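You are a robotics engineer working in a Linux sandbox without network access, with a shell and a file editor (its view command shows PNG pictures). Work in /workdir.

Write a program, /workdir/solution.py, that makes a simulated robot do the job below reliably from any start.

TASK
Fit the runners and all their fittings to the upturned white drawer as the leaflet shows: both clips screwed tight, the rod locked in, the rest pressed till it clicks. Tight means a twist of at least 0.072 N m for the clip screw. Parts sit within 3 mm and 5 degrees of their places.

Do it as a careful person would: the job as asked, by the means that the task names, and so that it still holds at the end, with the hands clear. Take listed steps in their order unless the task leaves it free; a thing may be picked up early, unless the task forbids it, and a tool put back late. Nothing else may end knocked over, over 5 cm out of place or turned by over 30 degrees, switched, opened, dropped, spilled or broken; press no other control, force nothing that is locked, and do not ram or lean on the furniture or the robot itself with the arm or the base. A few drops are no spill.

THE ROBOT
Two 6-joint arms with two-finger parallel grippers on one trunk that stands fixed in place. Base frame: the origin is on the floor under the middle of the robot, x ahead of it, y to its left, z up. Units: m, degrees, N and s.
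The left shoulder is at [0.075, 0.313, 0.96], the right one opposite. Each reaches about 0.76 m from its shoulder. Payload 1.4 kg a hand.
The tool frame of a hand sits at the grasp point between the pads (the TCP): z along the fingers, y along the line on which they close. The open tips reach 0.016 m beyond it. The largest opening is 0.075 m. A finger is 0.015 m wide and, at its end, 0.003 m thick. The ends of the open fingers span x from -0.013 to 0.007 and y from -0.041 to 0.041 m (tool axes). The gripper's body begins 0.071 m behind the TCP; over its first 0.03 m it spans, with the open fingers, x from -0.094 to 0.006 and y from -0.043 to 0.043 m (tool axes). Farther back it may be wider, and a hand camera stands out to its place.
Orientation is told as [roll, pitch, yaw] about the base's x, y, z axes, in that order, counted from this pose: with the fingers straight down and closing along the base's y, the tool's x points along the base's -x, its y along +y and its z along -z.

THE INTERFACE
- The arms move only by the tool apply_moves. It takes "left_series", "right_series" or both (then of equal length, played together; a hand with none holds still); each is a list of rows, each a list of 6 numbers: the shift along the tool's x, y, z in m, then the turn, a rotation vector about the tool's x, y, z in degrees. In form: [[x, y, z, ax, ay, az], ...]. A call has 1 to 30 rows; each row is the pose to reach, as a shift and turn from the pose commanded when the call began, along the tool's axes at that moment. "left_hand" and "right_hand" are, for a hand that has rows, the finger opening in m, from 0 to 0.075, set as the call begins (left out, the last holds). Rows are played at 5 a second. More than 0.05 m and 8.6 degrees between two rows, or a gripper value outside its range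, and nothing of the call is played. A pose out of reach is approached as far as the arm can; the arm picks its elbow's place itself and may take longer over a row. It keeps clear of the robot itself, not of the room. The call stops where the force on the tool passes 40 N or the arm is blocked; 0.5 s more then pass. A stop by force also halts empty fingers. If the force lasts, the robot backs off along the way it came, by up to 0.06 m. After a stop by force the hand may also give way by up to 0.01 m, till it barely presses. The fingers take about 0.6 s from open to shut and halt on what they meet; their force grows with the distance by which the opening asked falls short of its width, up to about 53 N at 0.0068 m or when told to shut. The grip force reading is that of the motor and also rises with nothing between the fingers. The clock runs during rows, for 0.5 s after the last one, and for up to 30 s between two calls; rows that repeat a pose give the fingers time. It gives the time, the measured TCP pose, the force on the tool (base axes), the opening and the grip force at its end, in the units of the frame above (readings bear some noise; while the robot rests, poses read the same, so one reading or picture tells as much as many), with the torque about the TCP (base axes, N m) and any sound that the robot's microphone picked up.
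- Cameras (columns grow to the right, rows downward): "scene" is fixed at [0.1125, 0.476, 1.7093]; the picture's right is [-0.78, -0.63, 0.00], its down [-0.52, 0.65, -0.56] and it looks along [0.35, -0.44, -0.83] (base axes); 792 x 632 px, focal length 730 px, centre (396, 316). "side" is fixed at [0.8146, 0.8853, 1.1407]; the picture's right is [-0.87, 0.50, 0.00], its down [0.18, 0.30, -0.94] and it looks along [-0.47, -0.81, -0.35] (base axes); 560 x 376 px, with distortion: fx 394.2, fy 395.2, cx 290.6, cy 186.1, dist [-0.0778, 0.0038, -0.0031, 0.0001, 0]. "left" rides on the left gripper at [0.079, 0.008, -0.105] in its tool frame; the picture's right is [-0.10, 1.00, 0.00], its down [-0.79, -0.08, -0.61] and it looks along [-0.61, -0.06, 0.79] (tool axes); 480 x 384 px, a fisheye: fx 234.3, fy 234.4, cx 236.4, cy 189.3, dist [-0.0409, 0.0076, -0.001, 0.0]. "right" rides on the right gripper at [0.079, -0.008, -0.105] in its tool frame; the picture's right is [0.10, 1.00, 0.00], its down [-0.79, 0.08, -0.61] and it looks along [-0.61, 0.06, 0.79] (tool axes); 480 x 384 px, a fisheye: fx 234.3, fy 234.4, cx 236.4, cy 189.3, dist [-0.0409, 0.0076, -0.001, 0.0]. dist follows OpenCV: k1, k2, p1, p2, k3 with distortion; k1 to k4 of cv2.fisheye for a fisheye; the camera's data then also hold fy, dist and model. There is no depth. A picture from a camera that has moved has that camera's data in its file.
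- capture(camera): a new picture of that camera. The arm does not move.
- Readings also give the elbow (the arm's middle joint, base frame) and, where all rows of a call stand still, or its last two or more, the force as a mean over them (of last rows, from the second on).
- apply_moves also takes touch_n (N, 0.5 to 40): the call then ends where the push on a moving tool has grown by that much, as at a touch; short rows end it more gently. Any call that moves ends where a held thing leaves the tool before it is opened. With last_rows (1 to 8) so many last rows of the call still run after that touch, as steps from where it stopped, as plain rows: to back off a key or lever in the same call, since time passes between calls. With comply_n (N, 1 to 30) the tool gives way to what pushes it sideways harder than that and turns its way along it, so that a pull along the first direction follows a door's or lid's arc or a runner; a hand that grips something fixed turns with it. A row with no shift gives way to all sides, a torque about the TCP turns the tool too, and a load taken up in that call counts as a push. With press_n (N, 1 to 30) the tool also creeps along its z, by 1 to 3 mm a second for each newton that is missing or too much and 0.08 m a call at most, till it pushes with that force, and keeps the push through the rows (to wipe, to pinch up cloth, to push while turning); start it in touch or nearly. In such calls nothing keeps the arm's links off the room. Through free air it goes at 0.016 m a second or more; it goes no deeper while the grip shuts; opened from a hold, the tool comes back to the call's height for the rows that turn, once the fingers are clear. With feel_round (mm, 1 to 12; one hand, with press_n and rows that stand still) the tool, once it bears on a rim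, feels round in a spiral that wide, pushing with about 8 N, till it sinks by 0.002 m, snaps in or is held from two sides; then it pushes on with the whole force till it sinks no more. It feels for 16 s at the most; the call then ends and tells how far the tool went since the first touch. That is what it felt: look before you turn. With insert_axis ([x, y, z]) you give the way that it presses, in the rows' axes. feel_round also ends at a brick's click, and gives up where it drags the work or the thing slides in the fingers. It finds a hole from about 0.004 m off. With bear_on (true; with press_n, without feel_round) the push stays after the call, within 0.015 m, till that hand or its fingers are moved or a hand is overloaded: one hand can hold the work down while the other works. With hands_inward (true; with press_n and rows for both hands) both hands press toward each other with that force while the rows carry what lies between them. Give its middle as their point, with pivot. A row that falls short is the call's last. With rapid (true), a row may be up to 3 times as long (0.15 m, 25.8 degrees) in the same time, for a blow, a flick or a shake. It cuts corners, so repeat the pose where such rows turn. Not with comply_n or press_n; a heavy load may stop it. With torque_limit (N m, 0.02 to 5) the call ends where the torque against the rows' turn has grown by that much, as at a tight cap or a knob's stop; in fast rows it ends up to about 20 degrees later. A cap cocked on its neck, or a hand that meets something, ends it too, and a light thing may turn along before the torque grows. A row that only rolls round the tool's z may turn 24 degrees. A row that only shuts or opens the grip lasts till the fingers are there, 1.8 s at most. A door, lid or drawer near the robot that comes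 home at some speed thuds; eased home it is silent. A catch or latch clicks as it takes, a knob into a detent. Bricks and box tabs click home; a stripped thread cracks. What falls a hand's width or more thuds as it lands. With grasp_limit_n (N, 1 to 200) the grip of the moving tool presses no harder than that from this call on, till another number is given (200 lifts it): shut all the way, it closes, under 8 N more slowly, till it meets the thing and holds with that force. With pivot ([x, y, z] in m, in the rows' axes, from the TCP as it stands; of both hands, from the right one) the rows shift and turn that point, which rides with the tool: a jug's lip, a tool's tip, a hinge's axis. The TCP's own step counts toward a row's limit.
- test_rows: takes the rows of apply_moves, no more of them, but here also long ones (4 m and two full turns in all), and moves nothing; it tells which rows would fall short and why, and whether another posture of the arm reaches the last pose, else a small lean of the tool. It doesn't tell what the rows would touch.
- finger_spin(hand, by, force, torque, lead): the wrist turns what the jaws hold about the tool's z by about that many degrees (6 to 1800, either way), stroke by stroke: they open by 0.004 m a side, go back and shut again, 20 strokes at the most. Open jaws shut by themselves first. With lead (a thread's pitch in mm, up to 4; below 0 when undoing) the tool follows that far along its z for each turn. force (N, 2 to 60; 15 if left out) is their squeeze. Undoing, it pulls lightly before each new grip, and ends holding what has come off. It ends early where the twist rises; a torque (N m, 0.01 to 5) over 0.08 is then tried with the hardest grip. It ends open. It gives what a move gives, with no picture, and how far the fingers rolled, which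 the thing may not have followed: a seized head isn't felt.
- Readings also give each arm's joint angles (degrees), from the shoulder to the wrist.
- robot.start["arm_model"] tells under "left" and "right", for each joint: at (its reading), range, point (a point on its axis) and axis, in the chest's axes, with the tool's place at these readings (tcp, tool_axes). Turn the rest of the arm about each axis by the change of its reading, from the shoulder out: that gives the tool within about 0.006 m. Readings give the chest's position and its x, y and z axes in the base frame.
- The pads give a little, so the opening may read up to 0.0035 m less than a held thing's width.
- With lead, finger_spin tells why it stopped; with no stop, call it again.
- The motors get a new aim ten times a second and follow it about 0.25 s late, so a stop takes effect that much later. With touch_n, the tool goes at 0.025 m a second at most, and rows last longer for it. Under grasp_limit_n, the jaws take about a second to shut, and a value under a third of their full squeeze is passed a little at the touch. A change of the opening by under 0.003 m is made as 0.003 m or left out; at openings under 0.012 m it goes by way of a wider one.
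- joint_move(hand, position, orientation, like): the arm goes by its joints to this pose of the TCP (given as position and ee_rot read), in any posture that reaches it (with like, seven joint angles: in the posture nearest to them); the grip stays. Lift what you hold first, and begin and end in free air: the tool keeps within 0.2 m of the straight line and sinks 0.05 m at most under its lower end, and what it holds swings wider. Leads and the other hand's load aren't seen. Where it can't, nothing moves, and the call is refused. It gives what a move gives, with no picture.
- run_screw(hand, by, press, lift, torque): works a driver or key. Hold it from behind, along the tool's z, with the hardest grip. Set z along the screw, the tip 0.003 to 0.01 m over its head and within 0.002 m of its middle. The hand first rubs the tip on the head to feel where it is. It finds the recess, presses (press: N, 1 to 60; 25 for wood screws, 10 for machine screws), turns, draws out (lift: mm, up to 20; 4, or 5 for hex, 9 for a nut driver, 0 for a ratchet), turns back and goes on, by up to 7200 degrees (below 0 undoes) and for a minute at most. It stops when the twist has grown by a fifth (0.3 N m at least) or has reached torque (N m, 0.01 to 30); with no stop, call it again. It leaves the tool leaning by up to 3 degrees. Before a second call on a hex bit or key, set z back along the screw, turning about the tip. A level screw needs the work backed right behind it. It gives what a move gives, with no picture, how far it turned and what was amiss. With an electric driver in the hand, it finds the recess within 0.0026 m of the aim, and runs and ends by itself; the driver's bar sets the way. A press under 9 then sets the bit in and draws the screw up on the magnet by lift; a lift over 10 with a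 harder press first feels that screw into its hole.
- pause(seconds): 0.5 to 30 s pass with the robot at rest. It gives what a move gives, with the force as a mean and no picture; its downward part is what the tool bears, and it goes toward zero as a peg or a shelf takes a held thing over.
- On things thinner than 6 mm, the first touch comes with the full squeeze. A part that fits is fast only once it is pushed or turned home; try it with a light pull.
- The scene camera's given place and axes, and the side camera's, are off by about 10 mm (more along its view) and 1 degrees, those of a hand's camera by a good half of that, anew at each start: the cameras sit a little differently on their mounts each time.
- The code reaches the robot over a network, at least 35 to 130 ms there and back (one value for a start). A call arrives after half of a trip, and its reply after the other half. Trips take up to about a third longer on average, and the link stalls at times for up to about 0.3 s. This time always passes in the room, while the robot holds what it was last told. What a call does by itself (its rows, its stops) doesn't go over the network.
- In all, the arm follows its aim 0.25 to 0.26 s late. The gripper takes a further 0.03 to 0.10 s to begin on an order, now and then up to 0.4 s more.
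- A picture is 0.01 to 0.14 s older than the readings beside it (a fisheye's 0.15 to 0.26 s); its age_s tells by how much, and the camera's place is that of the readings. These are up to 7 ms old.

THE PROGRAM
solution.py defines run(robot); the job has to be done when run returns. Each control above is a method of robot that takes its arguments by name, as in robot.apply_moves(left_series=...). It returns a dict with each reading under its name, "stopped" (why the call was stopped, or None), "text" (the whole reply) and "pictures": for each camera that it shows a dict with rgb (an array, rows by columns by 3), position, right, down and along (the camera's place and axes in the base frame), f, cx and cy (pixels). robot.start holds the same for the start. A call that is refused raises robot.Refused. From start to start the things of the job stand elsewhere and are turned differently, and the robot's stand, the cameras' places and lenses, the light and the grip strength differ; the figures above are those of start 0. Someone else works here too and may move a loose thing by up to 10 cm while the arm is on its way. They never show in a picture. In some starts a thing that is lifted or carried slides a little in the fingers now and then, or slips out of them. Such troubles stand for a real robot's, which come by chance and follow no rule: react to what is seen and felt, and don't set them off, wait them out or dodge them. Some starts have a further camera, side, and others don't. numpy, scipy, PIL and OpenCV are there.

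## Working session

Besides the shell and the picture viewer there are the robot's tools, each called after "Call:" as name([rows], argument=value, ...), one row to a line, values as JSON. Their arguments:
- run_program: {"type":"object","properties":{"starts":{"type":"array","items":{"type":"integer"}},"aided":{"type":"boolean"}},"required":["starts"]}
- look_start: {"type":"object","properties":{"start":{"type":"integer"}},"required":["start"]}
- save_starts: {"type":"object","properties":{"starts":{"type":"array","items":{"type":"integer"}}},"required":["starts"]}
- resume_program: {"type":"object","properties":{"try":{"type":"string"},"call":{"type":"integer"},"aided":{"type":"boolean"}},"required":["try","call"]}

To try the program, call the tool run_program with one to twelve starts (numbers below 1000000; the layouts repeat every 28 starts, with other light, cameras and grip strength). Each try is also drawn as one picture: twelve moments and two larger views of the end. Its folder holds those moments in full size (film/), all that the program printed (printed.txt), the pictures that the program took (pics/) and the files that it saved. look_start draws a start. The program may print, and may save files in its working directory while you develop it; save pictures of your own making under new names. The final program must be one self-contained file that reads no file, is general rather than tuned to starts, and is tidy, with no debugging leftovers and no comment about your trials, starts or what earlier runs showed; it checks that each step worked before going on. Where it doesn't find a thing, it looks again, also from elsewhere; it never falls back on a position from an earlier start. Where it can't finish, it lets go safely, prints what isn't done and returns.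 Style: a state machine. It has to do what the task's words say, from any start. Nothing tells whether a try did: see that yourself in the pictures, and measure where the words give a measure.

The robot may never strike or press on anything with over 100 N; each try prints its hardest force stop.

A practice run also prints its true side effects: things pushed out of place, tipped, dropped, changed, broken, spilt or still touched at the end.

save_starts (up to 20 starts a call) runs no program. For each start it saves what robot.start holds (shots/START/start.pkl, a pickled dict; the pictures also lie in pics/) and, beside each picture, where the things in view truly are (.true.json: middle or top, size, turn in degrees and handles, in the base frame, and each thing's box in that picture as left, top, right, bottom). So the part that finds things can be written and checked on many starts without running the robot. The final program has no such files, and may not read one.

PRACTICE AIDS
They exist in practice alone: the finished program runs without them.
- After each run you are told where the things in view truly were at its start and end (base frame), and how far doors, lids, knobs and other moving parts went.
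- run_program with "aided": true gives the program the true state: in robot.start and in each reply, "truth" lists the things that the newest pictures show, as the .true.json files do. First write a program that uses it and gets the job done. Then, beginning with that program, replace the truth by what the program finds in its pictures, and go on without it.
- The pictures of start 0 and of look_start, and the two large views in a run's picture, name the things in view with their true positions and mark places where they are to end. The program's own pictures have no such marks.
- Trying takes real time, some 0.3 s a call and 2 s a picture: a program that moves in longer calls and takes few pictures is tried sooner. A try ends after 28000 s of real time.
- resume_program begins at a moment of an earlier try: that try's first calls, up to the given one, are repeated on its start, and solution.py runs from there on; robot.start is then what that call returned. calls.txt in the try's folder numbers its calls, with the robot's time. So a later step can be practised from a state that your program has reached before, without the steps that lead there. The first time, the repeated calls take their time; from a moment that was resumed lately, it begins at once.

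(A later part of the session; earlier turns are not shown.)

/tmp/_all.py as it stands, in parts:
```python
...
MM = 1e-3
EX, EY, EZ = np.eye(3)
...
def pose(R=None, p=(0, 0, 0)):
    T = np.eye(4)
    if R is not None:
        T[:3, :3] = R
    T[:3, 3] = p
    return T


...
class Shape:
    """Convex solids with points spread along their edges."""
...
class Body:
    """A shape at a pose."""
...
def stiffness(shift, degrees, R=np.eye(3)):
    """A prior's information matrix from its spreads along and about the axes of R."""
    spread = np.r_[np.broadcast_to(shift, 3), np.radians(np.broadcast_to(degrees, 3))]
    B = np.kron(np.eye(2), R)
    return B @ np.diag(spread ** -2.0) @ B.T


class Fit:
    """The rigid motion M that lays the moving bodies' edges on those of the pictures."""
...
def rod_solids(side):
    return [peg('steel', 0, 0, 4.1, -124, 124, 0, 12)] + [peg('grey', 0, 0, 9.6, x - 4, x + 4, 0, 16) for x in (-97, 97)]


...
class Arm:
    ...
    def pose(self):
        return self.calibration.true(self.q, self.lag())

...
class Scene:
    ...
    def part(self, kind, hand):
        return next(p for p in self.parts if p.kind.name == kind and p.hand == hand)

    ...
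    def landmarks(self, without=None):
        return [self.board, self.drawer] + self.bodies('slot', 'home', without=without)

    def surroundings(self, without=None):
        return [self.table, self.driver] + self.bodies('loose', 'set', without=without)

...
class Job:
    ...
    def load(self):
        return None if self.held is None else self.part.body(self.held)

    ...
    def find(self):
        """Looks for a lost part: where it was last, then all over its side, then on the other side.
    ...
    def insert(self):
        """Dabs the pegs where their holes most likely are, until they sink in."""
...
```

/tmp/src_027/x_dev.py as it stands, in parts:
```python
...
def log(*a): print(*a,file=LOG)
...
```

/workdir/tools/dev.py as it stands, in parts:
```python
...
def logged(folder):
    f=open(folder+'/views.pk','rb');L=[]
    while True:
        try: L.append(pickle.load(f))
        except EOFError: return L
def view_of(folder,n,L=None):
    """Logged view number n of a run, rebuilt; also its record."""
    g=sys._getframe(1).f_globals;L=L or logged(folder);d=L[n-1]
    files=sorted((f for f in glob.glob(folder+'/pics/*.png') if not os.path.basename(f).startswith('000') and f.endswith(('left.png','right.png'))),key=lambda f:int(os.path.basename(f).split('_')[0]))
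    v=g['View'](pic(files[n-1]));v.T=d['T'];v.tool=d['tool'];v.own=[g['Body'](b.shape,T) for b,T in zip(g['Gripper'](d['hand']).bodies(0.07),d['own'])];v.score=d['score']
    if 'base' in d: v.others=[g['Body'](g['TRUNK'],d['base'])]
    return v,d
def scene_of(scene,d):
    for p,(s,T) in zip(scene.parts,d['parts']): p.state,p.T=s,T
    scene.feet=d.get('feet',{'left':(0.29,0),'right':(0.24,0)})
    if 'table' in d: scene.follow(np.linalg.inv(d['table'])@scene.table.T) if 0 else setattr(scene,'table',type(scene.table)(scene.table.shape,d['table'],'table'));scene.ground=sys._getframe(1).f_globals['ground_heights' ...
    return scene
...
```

```bash
cd /workdir && cat src/d_models.py
```

```text
# ---------------------------------------------------------------- the job's things, in mm
# The board frame has its origin on the table under the middle of the board, with x away from the robot.
# A part's frame has its origin on the face that bears when the part is home, with z up and x as the board's.

TABLE_HEIGHT = 0.72
BOARD_TOP, FLOOR_TOP = 18, 85
HANDLE_Y = 395 * MM
CLIP_AT, RUNNER_AT = vec(-88, 72, FLOOR_TOP), vec(5, 114, FLOOR_TOP)
CLIP_TOP, RUNNER_TOP = CLIP_AT + vec(0, 0, 12), RUNNER_AT + vec(0, 0, 22)
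CLIP_PEGS, RUNNER_PEGS = [(-4, -17), (-18, 18)], [(-85, 4), (75, 4)]


def clip_solids(side):
    return [box('black', -11, 26, -26, 26, 0, 12), box('black', -26, -11, -9, 26, 0, 12),
            round_hole('deep', -12, 0, 2.4, 12), round_hole('deep', 12, 12, 3.1, 12),
            slot_hole('deep', 14, -14, 14.8, 5.7, 12)] + [peg('black', x, y, 2.8, -6, 0, sides=12) for x, y in CLIP_PEGS]


def screw_solids(side):
    return [lathe('steel', 0, 0, [(4.5, 0), (4.5, 3), (3.6, 4)], sides=16), peg('steel', 0, 0, 2, -18, 0, sides=12)]


def wheel_solids(side):
    return [peg('grey', 0, 0, 10.8, 0, 9.8), peg('grey', 0, 0, 2.8, -7, 0, sides=12)]


def lever_solids(side):
    return [soft_box('red', -21, 21, -7, 7, 0, 9.7, 1.2), soft_box('red', 13, 21, -7, 7, 6, 17.6, 1.2),
            box('red', -6, 8, -2.5, 2.5, -7, 0)]


def runner_solids(side):
    holes = [round_hole('deep', -100, 0, 3.2, 21.8), slot_hole('deep', 0, 0, 30.8, 5.8, 21.8),
             slot_hole('deep', 94, 0, 14.6, 5.8, 21.8)]
    lugs = [box('steel', x - 15, x + 15, 11, 13, 21.8, 37.5) for x in (-59, 59)]
    return [box('steel', -117, 117, -13, 13, 0, 21.8)] + holes + lugs \
        + [peg('steel', x, y, 2.8, -6, 0, sides=12) for x, y in RUNNER_PEGS]


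def damper_solids(side):
    return [soft_box('blue', -26, 26, -8, 8, 0, 15.7, 1.5), box('blue', -21, 9, -2.5, 2.5, -6, 0),
            peg('steel', 0, 8, 1.7, -42, -26, 0, 10), box('ivory', -47, -42, -4.8, 4.8, 2.5, 13.5)]


def buffer_solids(side):
    return [lathe('black', 0, 0, [(7.8, 0), (7.8, 11), (7, 13), (5, 14)]), peg('black', 0, 0, 2.8, -7, 0, sides=12)]


def bearing_solids(side):
    paint = 'ivory' if side > 0 else 'black'
    return [box(paint, -13.8, -4.6, -10.8, 10.8, 0, 21.6), box(paint, 4.6, 13.8, -10.8, 10.8, 0, 21.6),
            box(paint, -4.6, 4.6, -10.8, 10.8, 0, 7.5), box(paint, -7, 7, -2.5, 2.5, -6, 0)]


def rod_solids(side):
    return [peg('steel', 0, 0, 4.1, -124, 124, 0, 12)] + [peg('grey', 0, 0, 9.6, x - 4, x + 4, 0, 16) for x in (-97, 97)]


def lock_solids(side):
    return [soft_box('orange', -14, 14, -11, 11, 0, 8.6, 1), box('orange', -4, 4, -10, 10, -5, 0)]


class Kind:
    """A kind of part, as it lies on the left side: its places, how deep it goes in, how many of its turns look the same,
    how high it is let go, its weight and the push that it takes."""

    def __init__(self, name, solids, slot, seat, depth, folds, stands=0, weight=0.0, push=24):
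        self.name, self.solids, self.slot, self.seat, self.weight, self.push = name, solids, slot, seat, weight, push
        self.depth, self.folds, self.stands = depth * MM, folds, stands * MM


ROUND = 0
KINDS = {k.name: k for k in (
    Kind('clip', clip_solids, vec(-115, 285, BOARD_TOP), CLIP_AT, 6, 1, push=10),
    Kind('screw', screw_solids, vec(-135, 345, BOARD_TOP + 8), CLIP_TOP + vec(-12, 0, 0), 18, ROUND, 5, push=3),
    Kind('wheel', wheel_solids, vec(-80, 345, BOARD_TOP), CLIP_TOP + vec(12, 12, 0), 7, ROUND),
    Kind('lever', lever_solids, vec(-31, 285, BOARD_TOP), CLIP_TOP + vec(13, -14, 0), 7, 1),
    Kind('runner', runner_solids, vec(0, 212, BOARD_TOP), RUNNER_AT, 6, 1, weight=1.3, push=28),
    Kind('damper', damper_solids, vec(76, 275, BOARD_TOP), RUNNER_TOP + vec(6, 0, 0), 6, 1),
    Kind('buffer', buffer_solids, vec(-25, 345, BOARD_TOP), RUNNER_TOP + vec(-100, 0, 0), 7, ROUND),
    Kind('bearing', bearing_solids, vec(40, 330, BOARD_TOP), RUNNER_TOP + vec(94, 0, 0), 6, 2),
    Kind('rod', rod_solids, vec(0, 395, 36), RUNNER_TOP * vec(1, 0, 1) + vec(94, 0, 12), 14, 2, weight=0.8, push=6),
    Kind('lock', lock_solids, vec(105, 330, BOARD_TOP), RUNNER_TOP + vec(94, 0, 22), 5, 2))}


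def both_sides(solids):
    return solids + mirrored(solids, -1)


def table_solids():
    return [box('table', -195.5, 520, -605, 590, -30, 0)]


def board_solids():
    top = BOARD_TOP
    stops = [box('block', 96, 137.5, 140.5, 152.5, top, 29.5), box('block', -132, -102, 155.7, 167.7, top, 29.5),
             box('block', -145.5, -133.7, 130, 167.7, top, 29.5)]
    slots = [slot_hole('pit', 105, 330, 8.6, 20, top), slot_hole('pit', -30, 285, 14.8, 5.8, top),
             slot_hole('pit', 70, 275, 30.8, 5.8, top), slot_hole('pit', 40, 330, 14.8, 5.8, top),
             round_hole('pit', -80, 345, 3.1, top), round_hole('pit', -25, 345, 3.1, top), round_hole('pit', -135, 345, 2.3, top)]
    slots += [round_hole('pit', x - 115, y + 285, 3.1, top) for x, y in CLIP_PEGS]
    slots += [round_hole('pit', x, y + 212, 3.1, top) for x, y in RUNNER_PEGS]
    cradle = [box('block', x - 5, x + 5, 395 + a, 395 + b, top, 37.5) for x in (-60, 60) for a, b in ((4.6, 10), (-10, -4.6))]
    return [box('board', -175, 175, -430, 430, 0, top)] + both_sides(stops + slots) + cradle


def driver_solids():
    y, z = -395, 33
    rails = [box('block', -105, 100, y + a, y + a + 5, BOARD_TOP, 25) for a in (-23, 18)]
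    return rails + [peg('yellow', y, z, 15, -108, -92, 0, 12), lathe('black', y, z, [(17, -92), (17, -55), (13, -25)], 0, 12),
                    peg('yellow', y, z, 13, -25, -2, 0, 12), peg('steel', y, z, 3, -2, 100, 0, 8)]


def drawer_solids():
    holes = [round_hole('bore', *(CLIP_AT[:2] + at), 3.1, FLOOR_TOP) for at in CLIP_PEGS]
    holes += [round_hole('bore', *(RUNNER_AT[:2] + at), 3.1, FLOOR_TOP) for at in RUNNER_PEGS]
    half = [box('white', -115, 125, 127.8, 140, BOARD_TOP, 98), round_hole('bore', -100, 72, 2.3, FLOOR_TOP)] + holes
    return [box('white', -115, 125, -127.8, 127.8, BOARD_TOP, FLOOR_TOP), box('white', 112.6, 125, -96.2, 96.2, FLOOR_TOP, 98),
            box('walnut', -132.8, -114.9, -154.8, 154.8, BOARD_TOP, 110)] + both_sides(half)


# ---------------------------------------------------------------- the gripper, in mm and in its tool frame

FINGER = [(9.6, 6.8, -3.9, 0, 0, 2.5, 3.4), (8.2, 6.5, -5.4, 0, 0, 3.1, 3.8), (-4.3, 6.7, -16.5, 0.6, 0, 5.2, 5.7),
          (-17.3, 6.9, -28.9, 1.5, 0.9, 7.5, 8.2), (-33.7, 7.1, -43.1, 2.7, 1.8, 14.1, 14.9),
          (-46.7, 7, -58, 3.4, 3.4, 19.7, 20.6), (-55.9, 7.6, -80.4, 5.6, 4.9, 22.8, 24.5), (-67.6, 8.2, -92, 7.5, 6, 24.6, 24.6)]
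LONG_FINGER = FINGER[:-1] + [(-74.4, 4, -73, 7.5, 8.9, 25.4, 22.3)]
TIP = 10.9 * MM


def finger_solids(profile, x0, x1):
    """A finger whose pad lies in the plane y = 0, and its slide."""
    rings = [[[near, a, z], [far, b, z], [near, c, z], [far, d, z]] for z, near, far, a, b, c, d in profile]
    return [('hand', np.array(upper + lower, float)) for upper, lower in zip(rings, rings[1:])] + [box('hand', x0, x1, -35, 20, -77, -69.5)]


def palm_solids():
    return [box('hand', -84, 0, -36.9, 36.9, -91.3, -75.9), peg('hand', -44, 0, 28.8, -165, -91.5, sides=12)]


class Gripper:
    """The bodies of a hand and the place where its camera is meant to sit."""

    def __init__(self, hand):
        self.side = side = SIGN[hand]
        self.fingers = [Shape(mirrored(finger_solids(LONG_FINGER, -33.4, 7.7), side), 2),
                        Shape(mirrored(finger_solids(FINGER, -93.7, -46.3), -side), 2)]
        self.palm = Shape(palm_solids(), 3)
        along = unit(vec(-0.6085, -0.06 * side, 0.7914))
        right = unit(np.cross(along, EZ))
        self.camera = pose(np.c_[right, np.cross(along, right), along], (0.0798, 0.0078 * side, -0.11))

    def bodies(self, opening, T=np.eye(4)):
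        half = self.side * opening / 2
        return [Body(self.fingers[0], T @ pose(None, (0, half, 0))), Body(self.fingers[1], T @ pose(None, (0, -half, 0))),
                Body(self.palm, T)]
```

```bash
cd /workdir && cat tools/sv.py | head -40; grep -n "view" runs/033_start413/log.txt | awk '$1+0>0' | awk '{ if ($2>=2917 && $2<=2950) print }' ; awk '$1>=2917 && $1<=2950' runs/033_start413/log.txt | grep view
```

```text
"""sv.py run_start cols scale n1 n2 ...: logged views with the model's outline"""
import sys;sys.path.insert(0,'/workdir/tools');from dev import *
load('a_base','b_shapes','c_vision','d_models','e_arm','f_scene','g_space')
folder='/workdir/runs/'+sys.argv[1];L=logged(folder);scene=Scene();ims=[]
for a in sys.argv[4:]:
    n=int(a.rstrip('r'));v,d=view_of(folder,n,L);scene_of(scene,d)
    B=scene.landmarks()+scene.bodies('loose','set')
    if d['held'] is not None: B.append([p for p in scene.parts if p.name==d['part']][0].body(d['tool']@d['held']))
    im=draw(v,[] if a.endswith('r') else [outline(v,B,v.riders())[::2]],float(sys.argv[3]));cv2.putText(im,a,(3,14),0,0.5,(0,255,0),1);ims.append(im)
grid(ims,int(sys.argv[2]))
1349: 2917   view 299 #1361 0.61 [0.0 0.3 0.3 -0.1 0.0 -0.0]
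1354: 2921   view 300 #1363 0.61 [0.4 -0.3 -0.0 -0.1 -0.1 -0.0]
1359: 2929   view 301 #1367 0.66 [0.7 -0.2 0.1 0.0 -0.1 -0.0]
1363: 2936   view 302 #1370 0.67 [-0.2 -0.4 -0.2 -0.1 -0.0 -0.0]
1367: 2948   view 303 #1375 0.67 [0.5 0.6 -0.1 0.0 0.0 0.0]
 2917   view 299 #1361 0.61 [0.0 0.3 0.3 -0.1 0.0 -0.0]
 2921   view 300 #1363 0.61 [0.4 -0.3 -0.0 -0.1 -0.1 -0.0]
 2929   view 301 #1367 0.66 [0.7 -0.2 0.1 0.0 -0.1 -0.0]
 2936   view 302 #1370 0.67 [-0.2 -0.4 -0.2 -0.1 -0.0 -0.0]
 2948   view 303 #1375 0.67 [0.5 0.6 -0.1 0.0 0.0 0.0]
```

```bash
cd /workdir && export OMP_NUM_THREADS=1 && python tools/sv.py 033_start413 2 1.5 300 301 302 303
```

```text
(no output)
```

View /workdir/v/a.png

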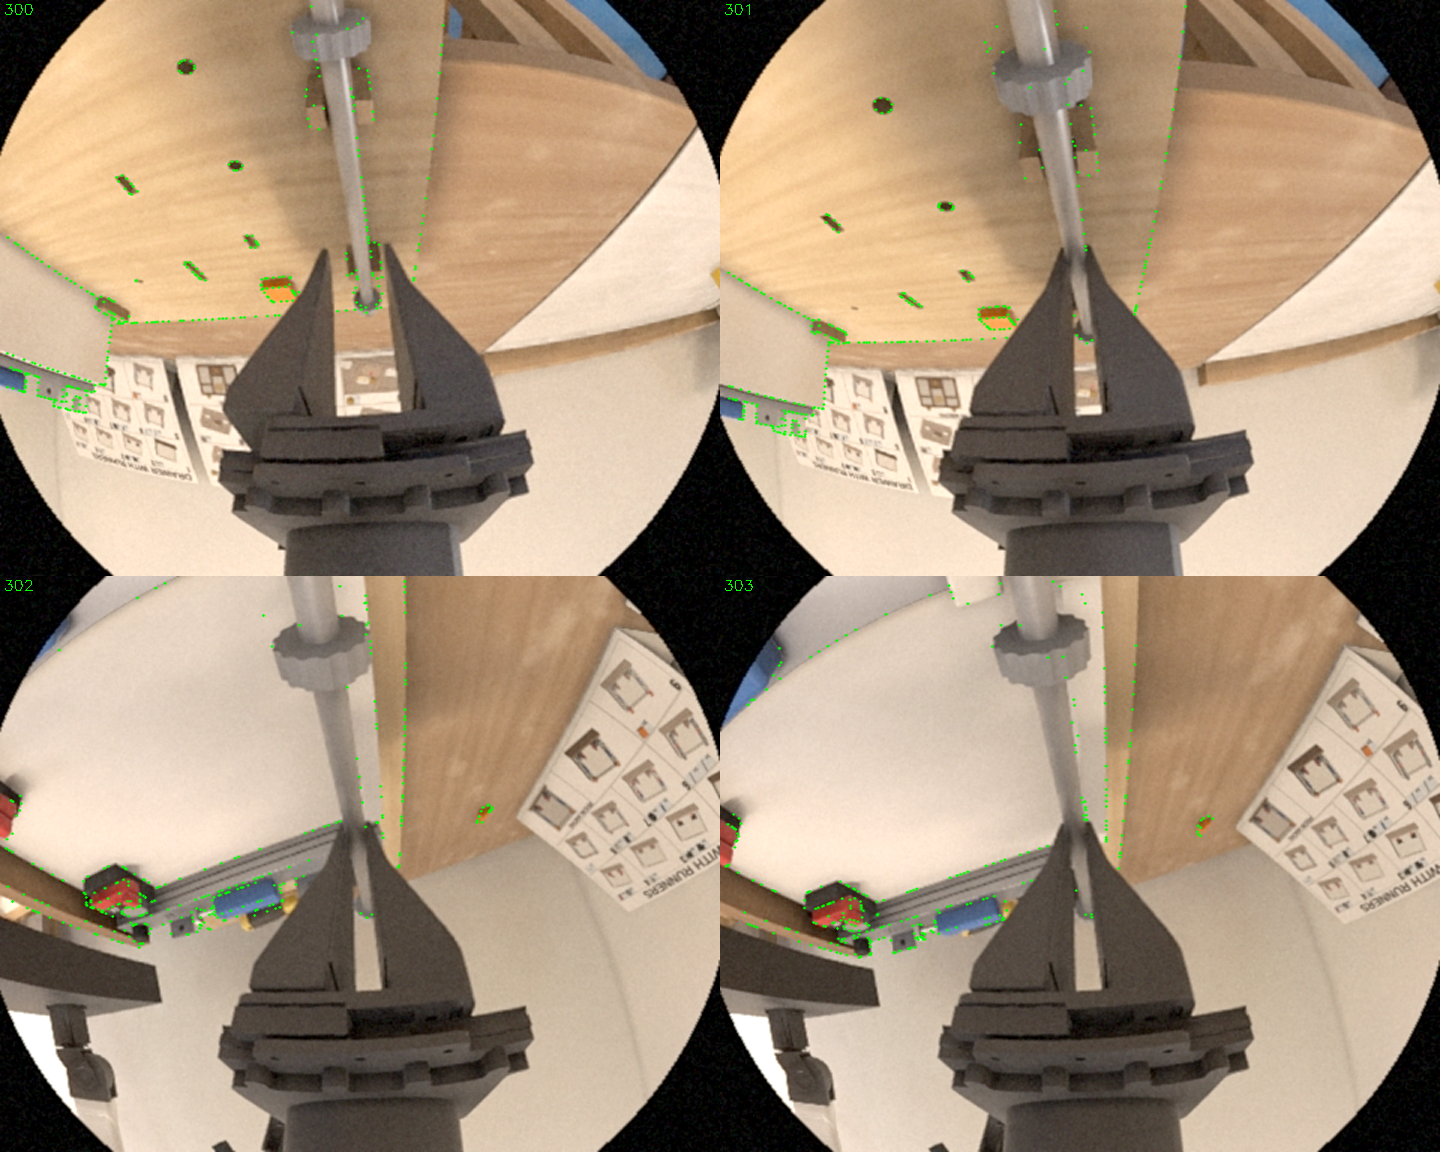

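```bash
cd /workdir && sed -n 60,257p src/c_vision.py; cat tools/dev.py
```

```text
        return c @ self.T[:3, :3].T

    def inside(self, pixels, margin=3):
        x, y = pixels[:, 0], pixels[:, 1]
        ok = (x > margin) & (y > margin) & (x < self.width - 1 - margin) & (y < self.height - 1 - margin)
        if self.model == 'fisheye':
            ok &= np.hypot(x - self.middle[0], y - self.middle[1]) < 1.05 * self.focal[0] - margin
        return ok

    def riders(self):
        return [b.moved(self.T) for b in self.own] + self.others

    def sample(self, image, pixels, how=cv2.INTER_LINEAR):
        p = np.asarray(pixels, np.float32)
        return cv2.remap(image, p[..., 0], p[..., 1], how, borderMode=cv2.BORDER_REPLICATE)


def shade(paint, normal):
    """The colour that a face of this paint and facing is expected to show."""
    return COLOURS[paint] * (0.68 + 0.32 * normal[:, 2:3]).astype(np.float32)


class Edges:
    """The edge points of the moving bodies that a view should show, with the colours on both sides."""

    def __init__(self, view, moving, fixed, most=900):
        eye = view.T[:3, 3]
        points, tangents, ids = [], [], []
        for b, body in enumerate(moving):
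            s, R = body.shape, body.T[:3, :3]
            to_eye = (eye - body.T[:3, 3]) @ R - s.points
            f1, f2 = (to_eye * s.n1).sum(1) > 0, (to_eye * s.n2).sum(1) > 0
            keep = np.flatnonzero((f1 != f2) | (f1 & s.crease))
            points.append(apply(body.T, s.points[keep]))
            tangents.append(s.tangents[keep] @ R.T)
            ids.append(np.c_[np.full(len(keep), b), s.owner[keep], keep])
        P, tangent, ids = np.vstack(points), np.vstack(tangents), np.vstack(ids)
        px, dist = view.project(P), np.linalg.norm(P - eye, axis=1)
        along = view.project(P + 1e-4 * tangent) - px
        length = np.linalg.norm(along, axis=1)
        keep = np.flatnonzero(view.inside(px) & (length > 0.2e-4 * view.focal[0] / dist))
        cell = np.c_[px[keep] // 2, np.arctan2(along[keep, 1], along[keep, 0]) % math.pi // 0.8, dist[keep] // 0.004]
        keep = keep[np.unique(cell @ [1, 1e3, 1e6, 1e7], return_index=True)[1]]
        if len(keep) > 2 * most:
            keep = np.random.default_rng(0).choice(keep, 2 * most, replace=False)
        P, tangent, ids, px, dist = P[keep], tangent[keep], ids[keep], px[keep], dist[keep]
        normal = np.c_[-along[keep, 1], along[keep, 0]] / length[keep, None]
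        offsets = vec(-0.35, 0.35, -2.2, 2.2)
        rays = view.rays((px[None] + offsets[:, None, None] * normal[None]).reshape(-1, 2))
        met = cast(eye, rays, list(moving) + list(fixed))
        depth, which, part, paint = (m.reshape(4, -1) for m in met[:4])
        facing = met[4].reshape(4, -1, 3)
        slack = 0.0003 + 2.0 * dist / view.focal[0]
        mine = (which[:2] == ids[:, 0]) & (part[:2] == ids[:, 1]) & (np.abs(depth[:2] - dist) < slack)
        seen = mine.any(0) & (depth[:2] > dist - slack).all(0)
        dull = (paint == PAINT['hand']) | (paint == PAINT['black'])
        alike = lambda i, j: (paint[i] == paint[j]) & ((facing[i] * facing[j]).sum(1) > 0.8) | dull[i] & dull[j]
        keep = np.flatnonzero(seen & ~alike(2, 3) & ~(alike(0, 1) & (alike(0, 2) | alike(1, 3))))
        self.view, self.P, self.tangent, self.ids = view, P[keep], tangent[keep], ids[keep]
        self.paints = paint[2:, keep]
        self.colours = [shade(paint[i, keep], facing[i, keep]) * view.gain for i in (2, 3)]
        step = self.colours[1] - self.colours[0]
        size = np.linalg.norm(step, axis=1)
        self.signed = (size > 0.22 * np.linalg.norm(self.colours[0] + self.colours[1], axis=1) / 2) \
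            & ((self.paints > 0).all(0) | (self.paints == PAINT['hand']).any(0))
        step = np.where(self.signed[:, None], step / np.maximum(size, 1e-6)[:, None], 0.577)
        mirror = (self.paints == PAINT['steel']) & np.isin(self.paints[::-1], WOODEN)
        cooling = np.outer(1.0 * mirror[1] - mirror[0], vec(-0.707, 0, 0.707))
        self.step = np.where(mirror.any(0)[:, None], cooling, step).astype(np.float32)
        self.crease = self.paints[0] == self.paints[1]
        self.clean = ((paint[0] == paint[2]) & (paint[1] == paint[3]))[keep]
        self.weight = np.where(self.clean, 1.0, 0.3) * np.where(self.crease, 0.5, 1.0)

    def __len__(self):
        return len(self.P)

    def place(self, M):
        P = apply(M, self.P)
        px = self.view.project(P)
        along = self.view.project(P + 1e-4 * self.tangent @ M[:3, :3].T) - px
        along /= np.maximum(np.linalg.norm(along, axis=1, keepdims=True), 1e-9)
        return P, px, np.c_[-along[:, 1], along[:, 0]]

    def response(self, pixels, normal, sigma):
        """How strongly the picture shows each expected edge at these pixels (points by places)."""
        gx, gy = (self.view.sample(g, pixels) for g in self.view.slopes(sigma))
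        n = normal.astype(np.float32)[:, None, None, :]
        across, along = gx * n[..., 0] + gy * n[..., 1], gy * n[..., 0] - gx * n[..., 1]
        size = np.sqrt((across * across).sum(2))
        signed = (across * self.step[:, None]).sum(2)
        value = np.where(self.signed[:, None], size * np.clip(2.5 * signed / (size + 1e-6) + 0.25, 0, 1), size)
        return value, np.maximum(value - np.sqrt((along * along).sum(2)), 0)

    def search(self, M, reach):
        """The nearest convincing edge across each point: its pixel, normal and weight."""
        _, px, normal = self.place(M)
        s = np.arange(-math.ceil(reach) - 1, math.ceil(reach) + 1.1, 0.5)
        value, pure = self.response(px[:, None] + s[None, :, None] * normal[:, None], normal, 0.7)
        mid = value[:, 2:-2]
        peak = (mid >= value[:, 1:-3]) & (mid > value[:, 3:-1])
        merit = pure[:, 2:-2] ** 2 / (pure[:, 2:-2] ** 2 + (4.0 * self.view.gain.mean()) ** 2)
        rank = peak * merit * (1 + 0.02 * np.minimum(mid, 25)) * np.exp(-0.5 * (s[2:-2] / (0.7 * reach)) ** 2)
        best, i = rank.argmax(1), np.arange(len(px))
        a, b, c = value[i, best], value[i, best + 2], value[i, best + 4]
        offset = s[best + 2] + np.clip(0.5 * (a - c) / np.minimum(a - 2 * b + c, -1e-6), -0.5, 0.5)
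        found = px + offset[:, None] * normal
        return found, normal, merit[i, best] * peak[i, best] * self.view.inside(found, 2)

    def linear(self, M, found, normal, centre):
        """Misses in pixels, and their change with a shift and a turn about centre."""
        P = apply(M, self.P)
        px = self.view.project(P)
        G = np.stack([((self.view.project(P + 1e-5 * e) - px) * normal).sum(1) for e in np.eye(3)], 1) / 1e-5
        return ((found - px) * normal).sum(1), np.hstack([G, np.cross(P - centre, G)])


def nudge(x, centre):
    R = exp3(x[3:])
    return pose(R, centre + x[:3] - R @ centre)


def offset_of(M, centre):
    return np.r_[apply(M, centre) - centre, log3(M[:3, :3])]


def stiffness(shift, degrees, R=np.eye(3)):
    """A prior's information matrix from its spreads along and about the axes of R."""
    spread = np.r_[np.broadcast_to(shift, 3), np.radians(np.broadcast_to(degrees, 3))]
    B = np.kron(np.eye(2), R)
    return B @ np.diag(spread ** -2.0) @ B.T


class Fit:
    """The rigid motion M that lays the moving bodies' edges on those of the pictures."""

    def __init__(self, views, moving, fixed, centre, prior, start=None, reaches=(6, 4, 2.5, 1.5), most=900):
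        M = np.eye(4) if start is None else start
        self.M, self.score, self.count, self.covariance = M, 0.0, 0, np.linalg.inv(prior)
        sets, basis = [], None
        for reach in reaches:
            if basis is None or self._drift(sets, M @ inv(basis)) > 1.0:
                now, basis = [b.moved(M) for b in moving], M
                sets = [e for e in (Edges(v, now, fixed + v.riders(), most) for v in views) if len(e) > 3]
            if not sets:
                return
            found = [e.search(M @ inv(basis), reach) for e in sets]
            for width in (0.5 * reach, 0.3 * reach, 0.25 * reach):
                H, g = prior.copy(), -prior @ offset_of(M, centre)
                pivot, misses = apply(M, centre), []
                for e, (px, normal, merit) in zip(sets, found):
                    miss, J = e.linear(M @ inv(basis), px, normal, pivot)
                    w = merit * e.weight / (1 + (miss / max(width, 0.5)) ** 2) ** 2
                    w = w / (0.35 ** 2 * (2 + len(e) / 40))
                    H += J.T @ (J * w[:, None])
                    g += J.T @ (w * miss)
                    misses.append(miss)
                M = nudge(np.linalg.solve(H, g), pivot) @ M
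        self.M, self.sets, self.covariance = M, sets, np.linalg.inv(H)
        self.agree = [f[2] * np.exp(-0.5 * (miss / 0.7) ** 2) for f, miss in zip(found, misses)]
        self.count = sum(len(e) for e in sets)
        self.score = float(sum(a @ e.weight for a, e in zip(self.agree, sets)) / sum(e.weight.sum() for e in sets))

    @staticmethod
    def _drift(sets, M):
        return max(np.abs(e.view.project(apply(M, e.P)) - e.view.project(e.P)).max() for e in sets)


def best_swings(view, moving, fixed, reach, rolls=(0,), keep=1):
    """Turns of the bodies about the camera that best lay their edges on the picture's, found by trying."""
    edges = Edges(view, moving, fixed + view.riders(), 250)
    if len(edges) < 8:
        return [np.eye(4)]
    s = np.arange(-reach, reach + 0.1, 2.0) / view.focal[0]
    grid = np.array([[a, b, math.radians(r)] for r in rolls for a in s for b in s])
    _, px, normal = edges.place(np.eye(4))
    eye, axes = view.T[:3, 3], view.T[:3, :3]
    flow = np.stack([(edges.place(nudge(np.r_[0, 0, 0, 0.01 * axes[:, k]], eye))[1] - px) / 0.01 for k in range(3)], 1)
    pure = edges.response(px[:, None] + grid @ flow, normal, 1.4)[1]
    total = edges.weight @ (pure ** 2 / (pure ** 2 + (4.0 * view.gain.mean()) ** 2))
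    swings = []
    for _ in range(keep):
        best = grid[total.argmax()]
        swings.append(nudge(np.r_[0, 0, 0, axes @ best], eye))
        total[np.abs(grid - best)[:, :2].max(1) < 5 / view.focal[0]] = -1
    return swings


def best_moves(view, moving, centre, prior):
    """Some motions of the bodies that lay their edges on the picture's, found by trying ever nearer to the best ones."""
    edges, rng = Edges(view, moving, [], 120), np.random.default_rng(0)
    _, px, normal = edges.place(np.eye(4))
    flow = np.stack([(edges.place(nudge(1e-3 * e, centre))[1] - px) / 1e-3 for e in np.eye(6)], 1)
    best = np.zeros((1, 6))
    for size, sigma in ((1.0, 4), (0.3, 2.5), (0.15, 1.6)):
        tried = np.repeat(best, 4000 // len(best), 0) + size * rng.multivariate_normal(np.zeros(6), np.linalg.inv(prior), 4000)
        pure = edges.response(px[:, None] + tried @ flow, normal, sigma)[1]
        best = tried[np.argsort(-edges.weight @ (pure ** 2 / (pure ** 2 + (12 / sigma) ** 2)))[:40]]
    return [nudge(x, centre) for x in best[:9:4]]
import sys,json,glob,pickle,os,time
def load(*names):
    src=''.join(open(f'/workdir/src/{n}.py').read() for n in names)
    open('/tmp/_all.py','w').write(src)
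    g=sys._getframe(1).f_globals
    exec(compile(src,'/tmp/_all.py','exec'),g)
import cv2,numpy as np
np.set_printoptions(precision=4,suppress=True,linewidth=160)
def pic(f):
    p=json.load(open(f[:-4]+'.json')); p['rgb']=cv2.imread(f)[:,:,::-1].copy(); return p
def draw(view,sets,sc=2,agree=None,crop=None,gamma=0.7):
    im=(np.clip(view.rgb/np.percentile(view.rgb,99),0,1)**gamma*255).astype(np.uint8)[:,:,::-1]
    x0,y0=0,0
    if crop is not None:
        x0,y0,S=int(crop[0]-crop[2]//2),int(crop[1]-crop[2]//2),crop[2]
        im=cv2.copyMakeBorder(im,400,400,400,400,0)[y0+400:y0+400+S,x0+400:x0+400+S]
    im=cv2.resize(im,None,fx=sc,fy=sc,interpolation=cv2.INTER_CUBIC)
    for k,px in enumerate(sets):
        for i,p in enumerate(px):
            a=1 if agree is None else agree[k][i]
            q=((p-[x0,y0]+0.5)*sc-0.5)*16
            if abs(q).max()<1e6: cv2.circle(im,(int(q[0]),int(q[1])),12,(0,255,0) if a>0.4 else (255,0,255),-1,cv2.LINE_AA,4)
    return im
def grid(ims,cols,out='/workdir/v/a.png'):
    h=max(i.shape[0] for i in ims);w=max(i.shape[1] for i in ims)
    M=np.zeros(((len(ims)+cols-1)//cols*h,cols*w,3),np.uint8)
    for k,i in enumerate(ims): M[k//cols*h:k//cols*h+i.shape[0],k%cols*w:k%cols*w+i.shape[1]]=i
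    cv2.imwrite(out,M)
def truth(s):
    return json.load(open(f'/workdir/shots/{s}/pics/000_scene.true.json'))['things']
def centre(s):
    t={x['name']:x['centre'] for x in truth(s%28)}
    r=t['right runner']
    return np.array([r[0],r[1]+0.212,0.72])
def views_of(folder):
    """Views saved by a survey, rebuilt."""
    g=sys._getframe(1).f_globals;out=[];G={h:g['Gripper'](h) for h in('left','right')}
    for d in pickle.load(open(folder+'/views.pkl','rb')):
        v=g['View'](dict(rgb=d['rgb'],f=d['focal'][0],fy=d['focal'][1],cx=d['middle'][0],cy=d['middle'][1],dist=d['dist'],model=d['model'],right=[1,0,0],down=[0,1,0],along=[0,0,1],position=[0,0,0]))
        v.T=d['T'];v.own=[g['Body'](b.shape,T) for b,T in zip(G[d['hand']].bodies(0.07),d['own'])];v.tag=d['tag'];v.hand=d['hand'];v.score=d['score'];v.placed=v.score>0.42;out.append(v)
    return out
def logged(folder):
    f=open(folder+'/views.pk','rb');L=[]
    while True:
        try: L.append(pickle.load(f))
        except EOFError: return L
def view_of(folder,n,L=None):
    """Logged view number n of a run, rebuilt; also its record."""
    g=sys._getframe(1).f_globals;L=L or logged(folder);d=L[n-1]
    files=sorted((f for f in glob.glob(folder+'/pics/*.png') if not os.path.basename(f).startswith('000') and f.endswith(('left.png','right.png'))),key=lambda f:int(os.path.basename(f).split('_')[0]))
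    v=g['View'](pic(files[n-1]));v.T=d['T'];v.tool=d['tool'];v.own=[g['Body'](b.shape,T) for b,T in zip(g['Gripper'](d['hand']).bodies(0.07),d['own'])];v.score=d['score']
    if 'base' in d: v.others=[g['Body'](g['TRUNK'],d['base'])]
    return v,d
def scene_of(scene,d):
    for p,(s,T) in zip(scene.parts,d['parts']): p.state,p.T=s,T
    scene.feet=d.get('feet',{'left':(0.29,0),'right':(0.24,0)})
    if 'table' in d: scene.follow(np.linalg.inv(d['table'])@scene.table.T) if 0 else setattr(scene,'table',type(scene.table)(scene.table.shape,d['table'],'table'));scene.ground=sys._getframe(1).f_globals['ground_heights'](d['table'],scene.feet)
    return scene
def outline(view,bodies,fixed=()):
    g=sys._getframe(1).f_globals;e=g['Edges'](view,bodies,list(fixed));return view.project(e.P)
def arm_of(folder,n,L=None):
    """An Arm calibrated by the logged views up to number n, standing where it took that view."""
    g=sys._getframe(1).f_globals;L=L or logged(folder);d=L[n-1];hand=d['hand']
    A=g['Arm'].__new__(g['Arm']);A.hand,A.side,A.gripper,A.mount,A.q=hand,g['SIGN'][hand],g['Gripper'](hand),d['mount'],d['q']
    first=[e for e in L if e['hand']==hand][0];board=g['forward'](hand,first['q'])@g['inv'](first['tool'])
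    A.calibration=c=g['Calibration'](hand,g['pose'](None,g['apply'](g['forward'](hand,first['q']),(0,0,0))-first['tool'][:3,3]))
    for e in L[:n]:
        if e['hand']==hand and e['score']>0.4: B=4*c.doubt(e['q']);c.learn(e['q'],0.0,e['tool'],B,np.linalg.inv(np.linalg.inv(B)+g['stiffness'](0.0004,0.1)))
    A.opening=A.width=0.075;A.bias=g['USUAL_BIAS'];A.adrift=False;A.burden=0;A.burden_at=np.zeros(3);A.heard=[];A.command=A.read=g['forward'](hand,A.q);A.rest=g['solve'](hand,g['pose'](g['DOWN'],(0.27,0.42*A.side,0.97)))
    return A
```

```bash
cd /workdir && export OMP_NUM_THREADS=1 && cat src/f_scene.py | sed -n 1,192p
```

```text
# ---------------------------------------------------------------- what is known of the scene

class Part:
    """One part: where it belongs, where it is (T) and in what state: slot, loose, lost, held, set (in its holes) or home."""

    def __init__(self, kind, hand):
        self.kind, self.hand, self.side = kind, hand, SIGN[hand]
        self.name = kind.name if kind.name == 'rod' else f'{hand} {kind.name}'
        self.long = kind.name in ('runner', 'rod')
        self.shape = Shape(mirrored(kind.solids(self.side), self.side), 3 if self.long else 1.5)
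        flip = vec(1, self.side, 1) * MM
        self.slot = pose(None, kind.slot * flip)
        self.seat = pose(turn(EZ, 90) if kind.name == 'rod' else None, kind.seat * flip)
        self.T, self.state = self.slot, 'slot'
        self.axis = EX if kind.name == 'rod' else EZ if kind.folds == ROUND else None
        spins = [np.eye(3)] if self.axis is None else [turn(self.axis, a) for a in range(0, 360, 15)]
        self.twins = np.array([turn(EZ, a) @ R for a in (0, 180)[:max(kind.folds, 1)] for R in spins])
        self.hull = self.shape.V[ConvexHull(self.shape.V).vertices]
        self.balance = np.average([s.V.mean(0) for s in self.shape.solids], 0, [ConvexHull(s.V).volume for s in self.shape.solids])
        self.rests, self.grips = self._rests(), None
        self.pegs = vec(0, 0, 0) if kind.name == 'rod' else self.shape.V[self.shape.V[:, 2] < -MM].mean(0) * vec(1, 1, 0)
        self.glints = kind.name == 'screw'
        self.hint = self.doubted = self.presumed = None
        self.failed, self.tries, self.hooked, self.turned, self.touched, self.spared = [], 0, 0, 0, False, 0

    def _rests(self):
        """The part's downward directions when it lies on a flat top, each with the tilt that it then survives."""
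        V = self.hull
        if self.axis is not None:
            V = V[np.abs(V[:, 1]) < 0.01 * MM]
            V = np.vstack([V + 0.05 * EY, V - 0.05 * EY])
        hull, rests = ConvexHull(V), []
        for e in hull.equations:
            height = -(e[:3] @ self.balance + e[3])
            if any(between(e[:3], d) < 2 for down, _ in rests for d in self.twins @ down) or height > 0.04:
                continue
            flat = (V[np.abs(V @ e[:3] + e[3]) < 0.05 * MM] - self.balance) @ facing(e[:3]).T
            margin = math.degrees(math.atan2(-ConvexHull(flat[:, :2]).equations[:, 2].max(), height))
            if margin > 2:
                rests.append((e[:3], margin))
        return rests

    def body(self, T=None):
        return Body(self.shape, self.T if T is None else T, self.name)

    def nearest(self, T, goal):
        """Of the poses that look the same as T, the one nearest to goal."""
        R = max(T[:3, :3] @ self.twins, key=lambda R: np.sum(R * goal[:3, :3]))
        if self.axis is not None:
            R = R @ exp3(self.axis * (log3(R.T @ goal[:3, :3]) @ self.axis))
        return pose(R, T[:3, 3])

    def apart(self, A, B):
        """How far the part's farthest point moves from one pose to the other."""
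        return float(np.linalg.norm(apply(self.nearest(A, B), self.hull) - apply(B, self.hull), axis=1).max())


def facing(down):
    """The least turn that makes this direction point down."""
    axis = np.cross(down, -EZ)
    return turn(axis if norm(axis) > 1e-6 else EY, between(down, -EZ))


def foot_at(feet, y):
    """How far behind the board's first place the leaflets stand on the table; feet holds a line for each side."""
    left, right = (middle + slope * (y - 0.26 * SIGN[hand]) for hand, (middle, slope) in feet.items())
    return np.where(y > -0.005, left, right)


class Scene:
    def __init__(self):
        self.table = Body(Shape(table_solids(), 20), np.eye(4), 'table')
        self.board = Body(Shape(board_solids(), 4), np.eye(4), 'board')
        self.driver = Body(Shape(driver_solids(), 10), np.eye(4), 'driver')
        self.drawer = Body(Shape(drawer_solids(), 3), np.eye(4), 'drawer')
        self.parts = [Part(kind, hand) for kind in KINDS.values() for hand in SIGN if (kind.name, hand) != ('rod', 'right')]
        self.feet = {hand: (0.22, 0.0) for hand in SIGN}
        self.ground = ground_heights(self.table.T, self.feet)

    def follow(self, M):
        """Takes in that the board has slid by M, and with it the frame in which all is told."""
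        self.table = self.table.moved(inv(M))
        self.ground = ground_heights(self.table.T, self.feet)
        for part in self.parts:
            if part.hint is not None and part.hint[2] < BOARD_TOP * MM:
                x, y, z = apply(inv(M), part.hint)
                part.hint = vec(math.copysign(max(abs(x), 0.187), x) if abs(y) < 0.43 else x, y, z)

    def displaced(self, hand):
        """How much farther from the robot this hand's end of the board is than it was at first."""
        return apply(inv(self.table.T), HANDLE_Y * SIGN[hand] * EY)[0]

    def in_range(self, points):
        """Whether points lie where nothing but the table and the job's things is to be seen."""
        x, y, z = apply(inv(self.table.T), points).T
        behind = foot_at(self.feet, y) - 0.005 + 0.2 * (np.abs(y) > 0.56)
        on_board = (z > 0.01) & (np.abs(points[:, :2]) < (0.176, 0.431)).all(1)
        return on_board | (z > -0.001) & (x > -0.1945) & (x < behind) & (y > -0.6) & (y < 0.58)

    def part(self, kind, hand):
        return next(p for p in self.parts if p.kind.name == kind and p.hand == hand)

    def bodies(self, *states, without=None):
        return [p.body() for p in self.parts if p.state in states and p is not without]

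    def landmarks(self, without=None):
        return [self.board, self.drawer] + self.bodies('slot', 'home', without=without)

    def surroundings(self, without=None):
        return [self.table, self.driver] + self.bodies('loose', 'set', without=without)

    def locate(self, view, covariance, without=None, start=None):
        """Corrects a view's pose by the board and what is fixed on it; covariance is about the camera's place."""
        moving, fixed, eye = self.landmarks(without), self.surroundings(without), view.T[:3, 3]
        prior = np.linalg.inv(covariance)

        def merit(fit):
            x = offset_of(fit.M, eye)
            return fit.score - min(0.012 * x @ prior @ x, 0.15 if fit.count > 300 else 1.0)

        spread = view.focal[0] * (math.sqrt(np.trace(covariance[3:, 3:])) + math.sqrt(np.trace(covariance[:3, :3])) / 0.2)
        fits = [Fit([view], moving, fixed, eye, prior, start, (5, 3.5, 2.5, 1.5))]
        if merit(fits[0]) < 0.55 or spread > 10 and start is None:
            for start in best_swings(view, moving, fixed, min(max(2 * spread, 10), 36), (-4, -2, 0, 2, 4) if spread > 12 else (0,), 3):
                fits.append(Fit([view], moving, fixed, eye, prior, start, (10, 8, 6, 4, 2.5, 1.5)))
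                if merit(fits[-1]) > 0.6:
                    break
        best = max(fits, key=merit)
        return best, merit(best)


def about(covariance, old, new):
    """The covariance of a shift and turn about one point, told about another."""
    A = np.eye(6)
    A[:3, 3:] = np.cross(np.eye(3), new - old).T
    return A @ covariance @ A.T


def look(arm, scene, without=None, load=None):
    """A picture from the hand whose pose is found from the scene; the arm learns from it. load is a body in the tool frame."""
    view, tool = arm.view(), arm.pose()
    fingers = view.own
    view.own = fingers + ([] if load is None else [load.moved(inv(arm.mount))])
    eye = view.T[:3, 3]
    doubt = 4 * about(arm.calibration.doubt(arm.q), tool[:3, 3], eye)
    start = search_board(view, scene, np.eye(4), 0.09, 8)[1] if arm.calibration.last is None else None
    fit, view.score = scene.locate(view, doubt, without, start)
    if view.score > 0.4 and fit.count > 60:
        view.T = inv(fit.M) @ view.T
        tool = view.T @ inv(arm.mount)
        arm.calibration.learn(arm.q, arm.lag(), tool, *(about(C, eye, tool[:3, 3]) for C in (doubt, fit.covariance)))
    view.tool, view.own = tool, fingers
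    return view


def search_board(view, scene, middle, reach, swing):
    """The score and the pose of the board that fits the view best, within this reach and swing of a pose."""
    bodies = [scene.board, scene.drawer]
    edges = Edges(view, [b.moved(middle) for b in bodies], [scene.table.moved(middle)] + view.riders(), 150)
    if len(edges) < 20:
        return 0.0, middle
    steps = np.linspace(-reach, reach, 41 if reach < 0.1 else 61)
    shifts = np.array([[x, y, 0] for x in steps for y in steps])
    places, totals = [], []
    for yaw in np.linspace(-swing, swing, 2 * round(swing / 3) + 1):
        M = nudge(np.r_[0, 0, 0, 0, 0, math.radians(yaw)], middle[:3, 3])
        P, _, normal = edges.place(M)
        pixels = view.project((P[:, None] + shifts).reshape(-1, 3))
        pure = edges.response(pixels.reshape(len(P), -1, 2), normal, 2.5)[1] * view.inside(pixels).reshape(len(P), -1)
        totals.append(edges.weight @ (pure ** 2 / (pure ** 2 + 2.0 ** 2)))
        places += [shifted(M @ middle, shift) for shift in shifts]
    found = []
    for i in np.argsort(-np.concatenate(totals))[:200]:
        if len(found) < 4 and all(gap(places[i], T)[0] > 0.1 * reach + 0.005 for _, T, _ in found):
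            fit = Fit([view], [b.moved(places[i]) for b in bodies], [], places[i][:3, 3], stiffness(0.02, 2),
                      None, (14, 10, 8, 6, 4, 2.5, 1.5))
            found.append((fit.score * (fit.count > 150), places[i], fit.M @ places[i]))
    return max(found, key=lambda f: f[0])[::2]


def find_board(pictures, scene):
    """The board's pose in the base frame from the first picture that shows it, or None."""
    for camera in ('scene', 'side', 'left', 'right'):
        if camera in pictures:
            view = View(pictures[camera])
            score, T = search_board(view, scene, pose(None, (0.45, 0, TABLE_HEIGHT)), 0.24, 18)
            if score > 0.35:
                eye = view.T[:3, 3]
                ray = T[:3, 3] - eye
                return pose(turn(EZ, math.degrees(math.atan2(T[1, 0], T[0, 0]))), eye + ray * (TABLE_HEIGHT - eye[2]) / ray[2])
    return None
```

```bash
cd /workdir && export OMP_NUM_THREADS=1 && cat > tools/t_rod.py <<'EOF'
import sys;sys.path.insert(0,'/workdir/tools');from dev import *
load('a_base','b_shapes','c_vision','d_models','e_arm','f_scene','g_space')
import re
scene=Scene();rod=scene.part('rod','left')
PIN=Shape(rod_solids(1)[1:],1.5);SHAFT=Shape(rod_solids(1)[:1],50)
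for run in sys.argv[1:]:
    folder='/workdir/runs/'+run;L=logged(folder);lines=open(folder+'/log.txt').read().split('\n')
    k=0
    for d in L:
        if d['part']!='rod' or k>3: continue
        n=d['n'];v,d=view_of(folder,n,L);scene_of(scene,d)
        T=rod.T if d['held'] is None else d['tool']@d['held']
        i=next(i for i,l in enumerate(lines) if f'view {n} ' in l);err=next((l for l in lines[i:i+4] if 'ERR' in l),'')
        fixed=scene.landmarks(rod)+scene.surroundings(rod);t0=time.time();out=[]
        for s in np.arange(-24,25,2):
            P=T@pose(None,s*MM*EX)
            f=Fit([v],[Body(PIN,P)],fixed+[Body(SHAFT,P)],P[:3,3],stiffness((0.0015,0.0005,0.0005),0.3,P[:3,:3]),None,(4,2.5,1.5),200)
            out.append((f.score,f.count,(f.M@P-T)[:3,3]@T[:3,0]*1e3))
        out=np.array(out);b=out[:,0].argmax();other=out[np.abs(out[:,2]-out[b,2])>2.5,0].max()
        print(run[4:],n,'held' if d['held'] is not None else 'slot','best %.2f n %d shift %.1f (board %s) other %.2f'%(*out[b],(T[:3,0]*out[b,2]).round(1),other),'%.1fs'%(time.time()-t0),err[err.find('ERR'):]);k+=1
EOF
python tools/t_rod.py 033_start413 033_start393 033_start395 033_start405 033_start406 033_start407 033_start361 033_start345
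```

```text
start413 300 slot best 0.43 n 69 shift 0.0 (board [0. 0. 0.]) other 0.33 0.1s ERR[-6.0 -0.2 -0.0]
start413 301 held best 0.28 n 92 shift -7.0 (board [ 7. -0. -0.]) other 0.26 0.2s ERR[-5.2 -0.4 -0.1]
start413 302 held best 0.57 n 90 shift -7.9 (board [-0.1 -7.9  0.1]) other 0.27 0.2s ERR[0.8 6.8 -0.5]
start413 303 held best 0.61 n 90 shift -7.4 (board [-0.  -7.4  0.1]) other 0.26 0.2s ERR[0.5 6.9 -1.1]
start393 229 slot best 0.51 n 57 shift -4.2 (board [-4.2 -0.  -0. ]) other 0.47 0.2s ERR[-0.8 -0.9 0.1]
start393 230 held best 0.31 n 67 shift -5.4 (board [-5.4 -0.  -0. ]) other 0.24 0.2s ERR[-1.1 -0.3 -0.0]
start393 231 held best 0.70 n 12 shift -24.0 (board [ 0.4 24.  -0.2]) other 0.66 0.2s ERR[-0.6 1.2 2.9]
start393 232 held best 0.70 n 14 shift -19.6 (board [ 0.1 19.6 -0.5]) other 0.63 0.2s ERR[-0.2 1.0 2.9]
start395 254 slot best 0.47 n 103 shift 6.5 (board [6.5 0.  0. ]) other 0.44 0.2s ERR[-5.3 -1.1 0.0]
start395 255 held best 0.32 n 91 shift -6.4 (board [ 6.4 -0.   0. ]) other 0.29 0.2s ERR[-5.3 -1.1 -0.0]
start395 256 held best 0.56 n 92 shift -7.9 (board [-0.  -7.9  0.1]) other 0.31 0.2s ERR[0.6 6.9 0.1]
start395 257 held best 0.61 n 88 shift -7.4 (board [ 0.  -7.4  0.2]) other 0.29 0.2s ERR[0.0 7.7 -0.9]
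start405 271 slot best 0.57 n 63 shift -4.5 (board [-4.5 -0.  -0. ]) other 0.36 0.2s ERR[1.7 -0.3 0.1]
start405 272 held best 0.51 n 48 shift -7.2 (board [-7.2 -0.1  0.1]) other 0.24 0.2s ERR[2.3 -0.0 0.2]
start405 273 held best 0.68 n 92 shift 0.1 (board [-0.  -0.1  0. ]) other 0.44 0.2s ERR[1.2 -0.7 -0.5]
start405 274 held best 0.59 n 88 shift -0.2 (board [ 0.   0.2 -0. ]) other 0.53 0.2s ERR[1.5 -0.9 -0.3]
start406 210 slot best 0.73 n 47 shift 0.8 (board [0.8 0.  0. ]) other 0.45 0.2s ERR[0.3 -1.3 -0.0]
start406 211 held best 0.77 n 28 shift 0.0 (board [ 0.  0. -0.]) other 0.54 0.2s ERR[0.2 -0.9 0.0]
start406 212 held best 0.58 n 28 shift 1.1 (board [-0.  -1.1 -0. ]) other 0.48 0.2s ERR[-0.5 -0.9 -0.1]
start406 213 held best 0.50 n 29 shift -3.8 (board [-0.   3.8  0.1]) other 0.34 0.2s ERR[-1.5 -1.0 0.4]
start407 121 slot best 0.49 n 45 shift -8.2 (board [-8.2 -0.  -0. ]) other 0.45 0.2s ERR[-0.8 -0.0 0.0]
start407 122 held best 0.46 n 24 shift 5.7 (board [-5.7 -0.   0. ]) other 0.36 0.2s ERR[-0.9 0.5 0.0]
start407 123 held best 0.65 n 47 shift -0.1 (board [-0.  -0.1  0. ]) other 0.41 0.2s ERR[-0.1 0.9 -0.2]
start407 124 held best 0.54 n 49 shift 0.2 (board [-0.   0.2  0. ]) other 0.22 0.2s ERR[0.0 0.3 0.0]
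start361 133 slot best 0.50 n 94 shift -0.3 (board [-0.3 -0.  -0. ]) other 0.48 0.2s ERR[-0.3 0.2 -0.1]
start361 134 held best 0.42 n 90 shift 0.6 (board [-0.6 -0.   0. ]) other 0.37 0.2s ERR[-0.5 0.6 -0.1]
start361 135 held best 0.68 n 92 shift 0.1 (board [ 0.   0.1 -0. ]) other 0.47 0.2s ERR[1.5 1.0 -0.4]
start361 136 held best 0.70 n 93 shift 0.2 (board [ 0.   0.2 -0. ]) other 0.57 0.2s ERR[0.6 1.0 -1.1]
start345 327 slot best 0.72 n 66 shift -0.2 (board [-0.2 -0.  -0. ]) other 0.41 0.2s ERR[-0.4 -0.1 0.1]
start345 328 held best 0.58 n 28 shift 0.3 (board [-0.3  0.   0. ]) other 0.56 0.2s ERR[-0.4 -0.0 0.0]
start345 329 held best 0.64 n 28 shift -0.1 (board [-0.  -0.1  0. ]) other 0.55 0.2s ERR[0.2 0.8 -0.6]
start345 330 held best 0.65 n 30 shift -0.2 (board [-0.  -0.2  0. ]) other 0.30 0.2s ERR[-0.6 1.3 -0.0]
```

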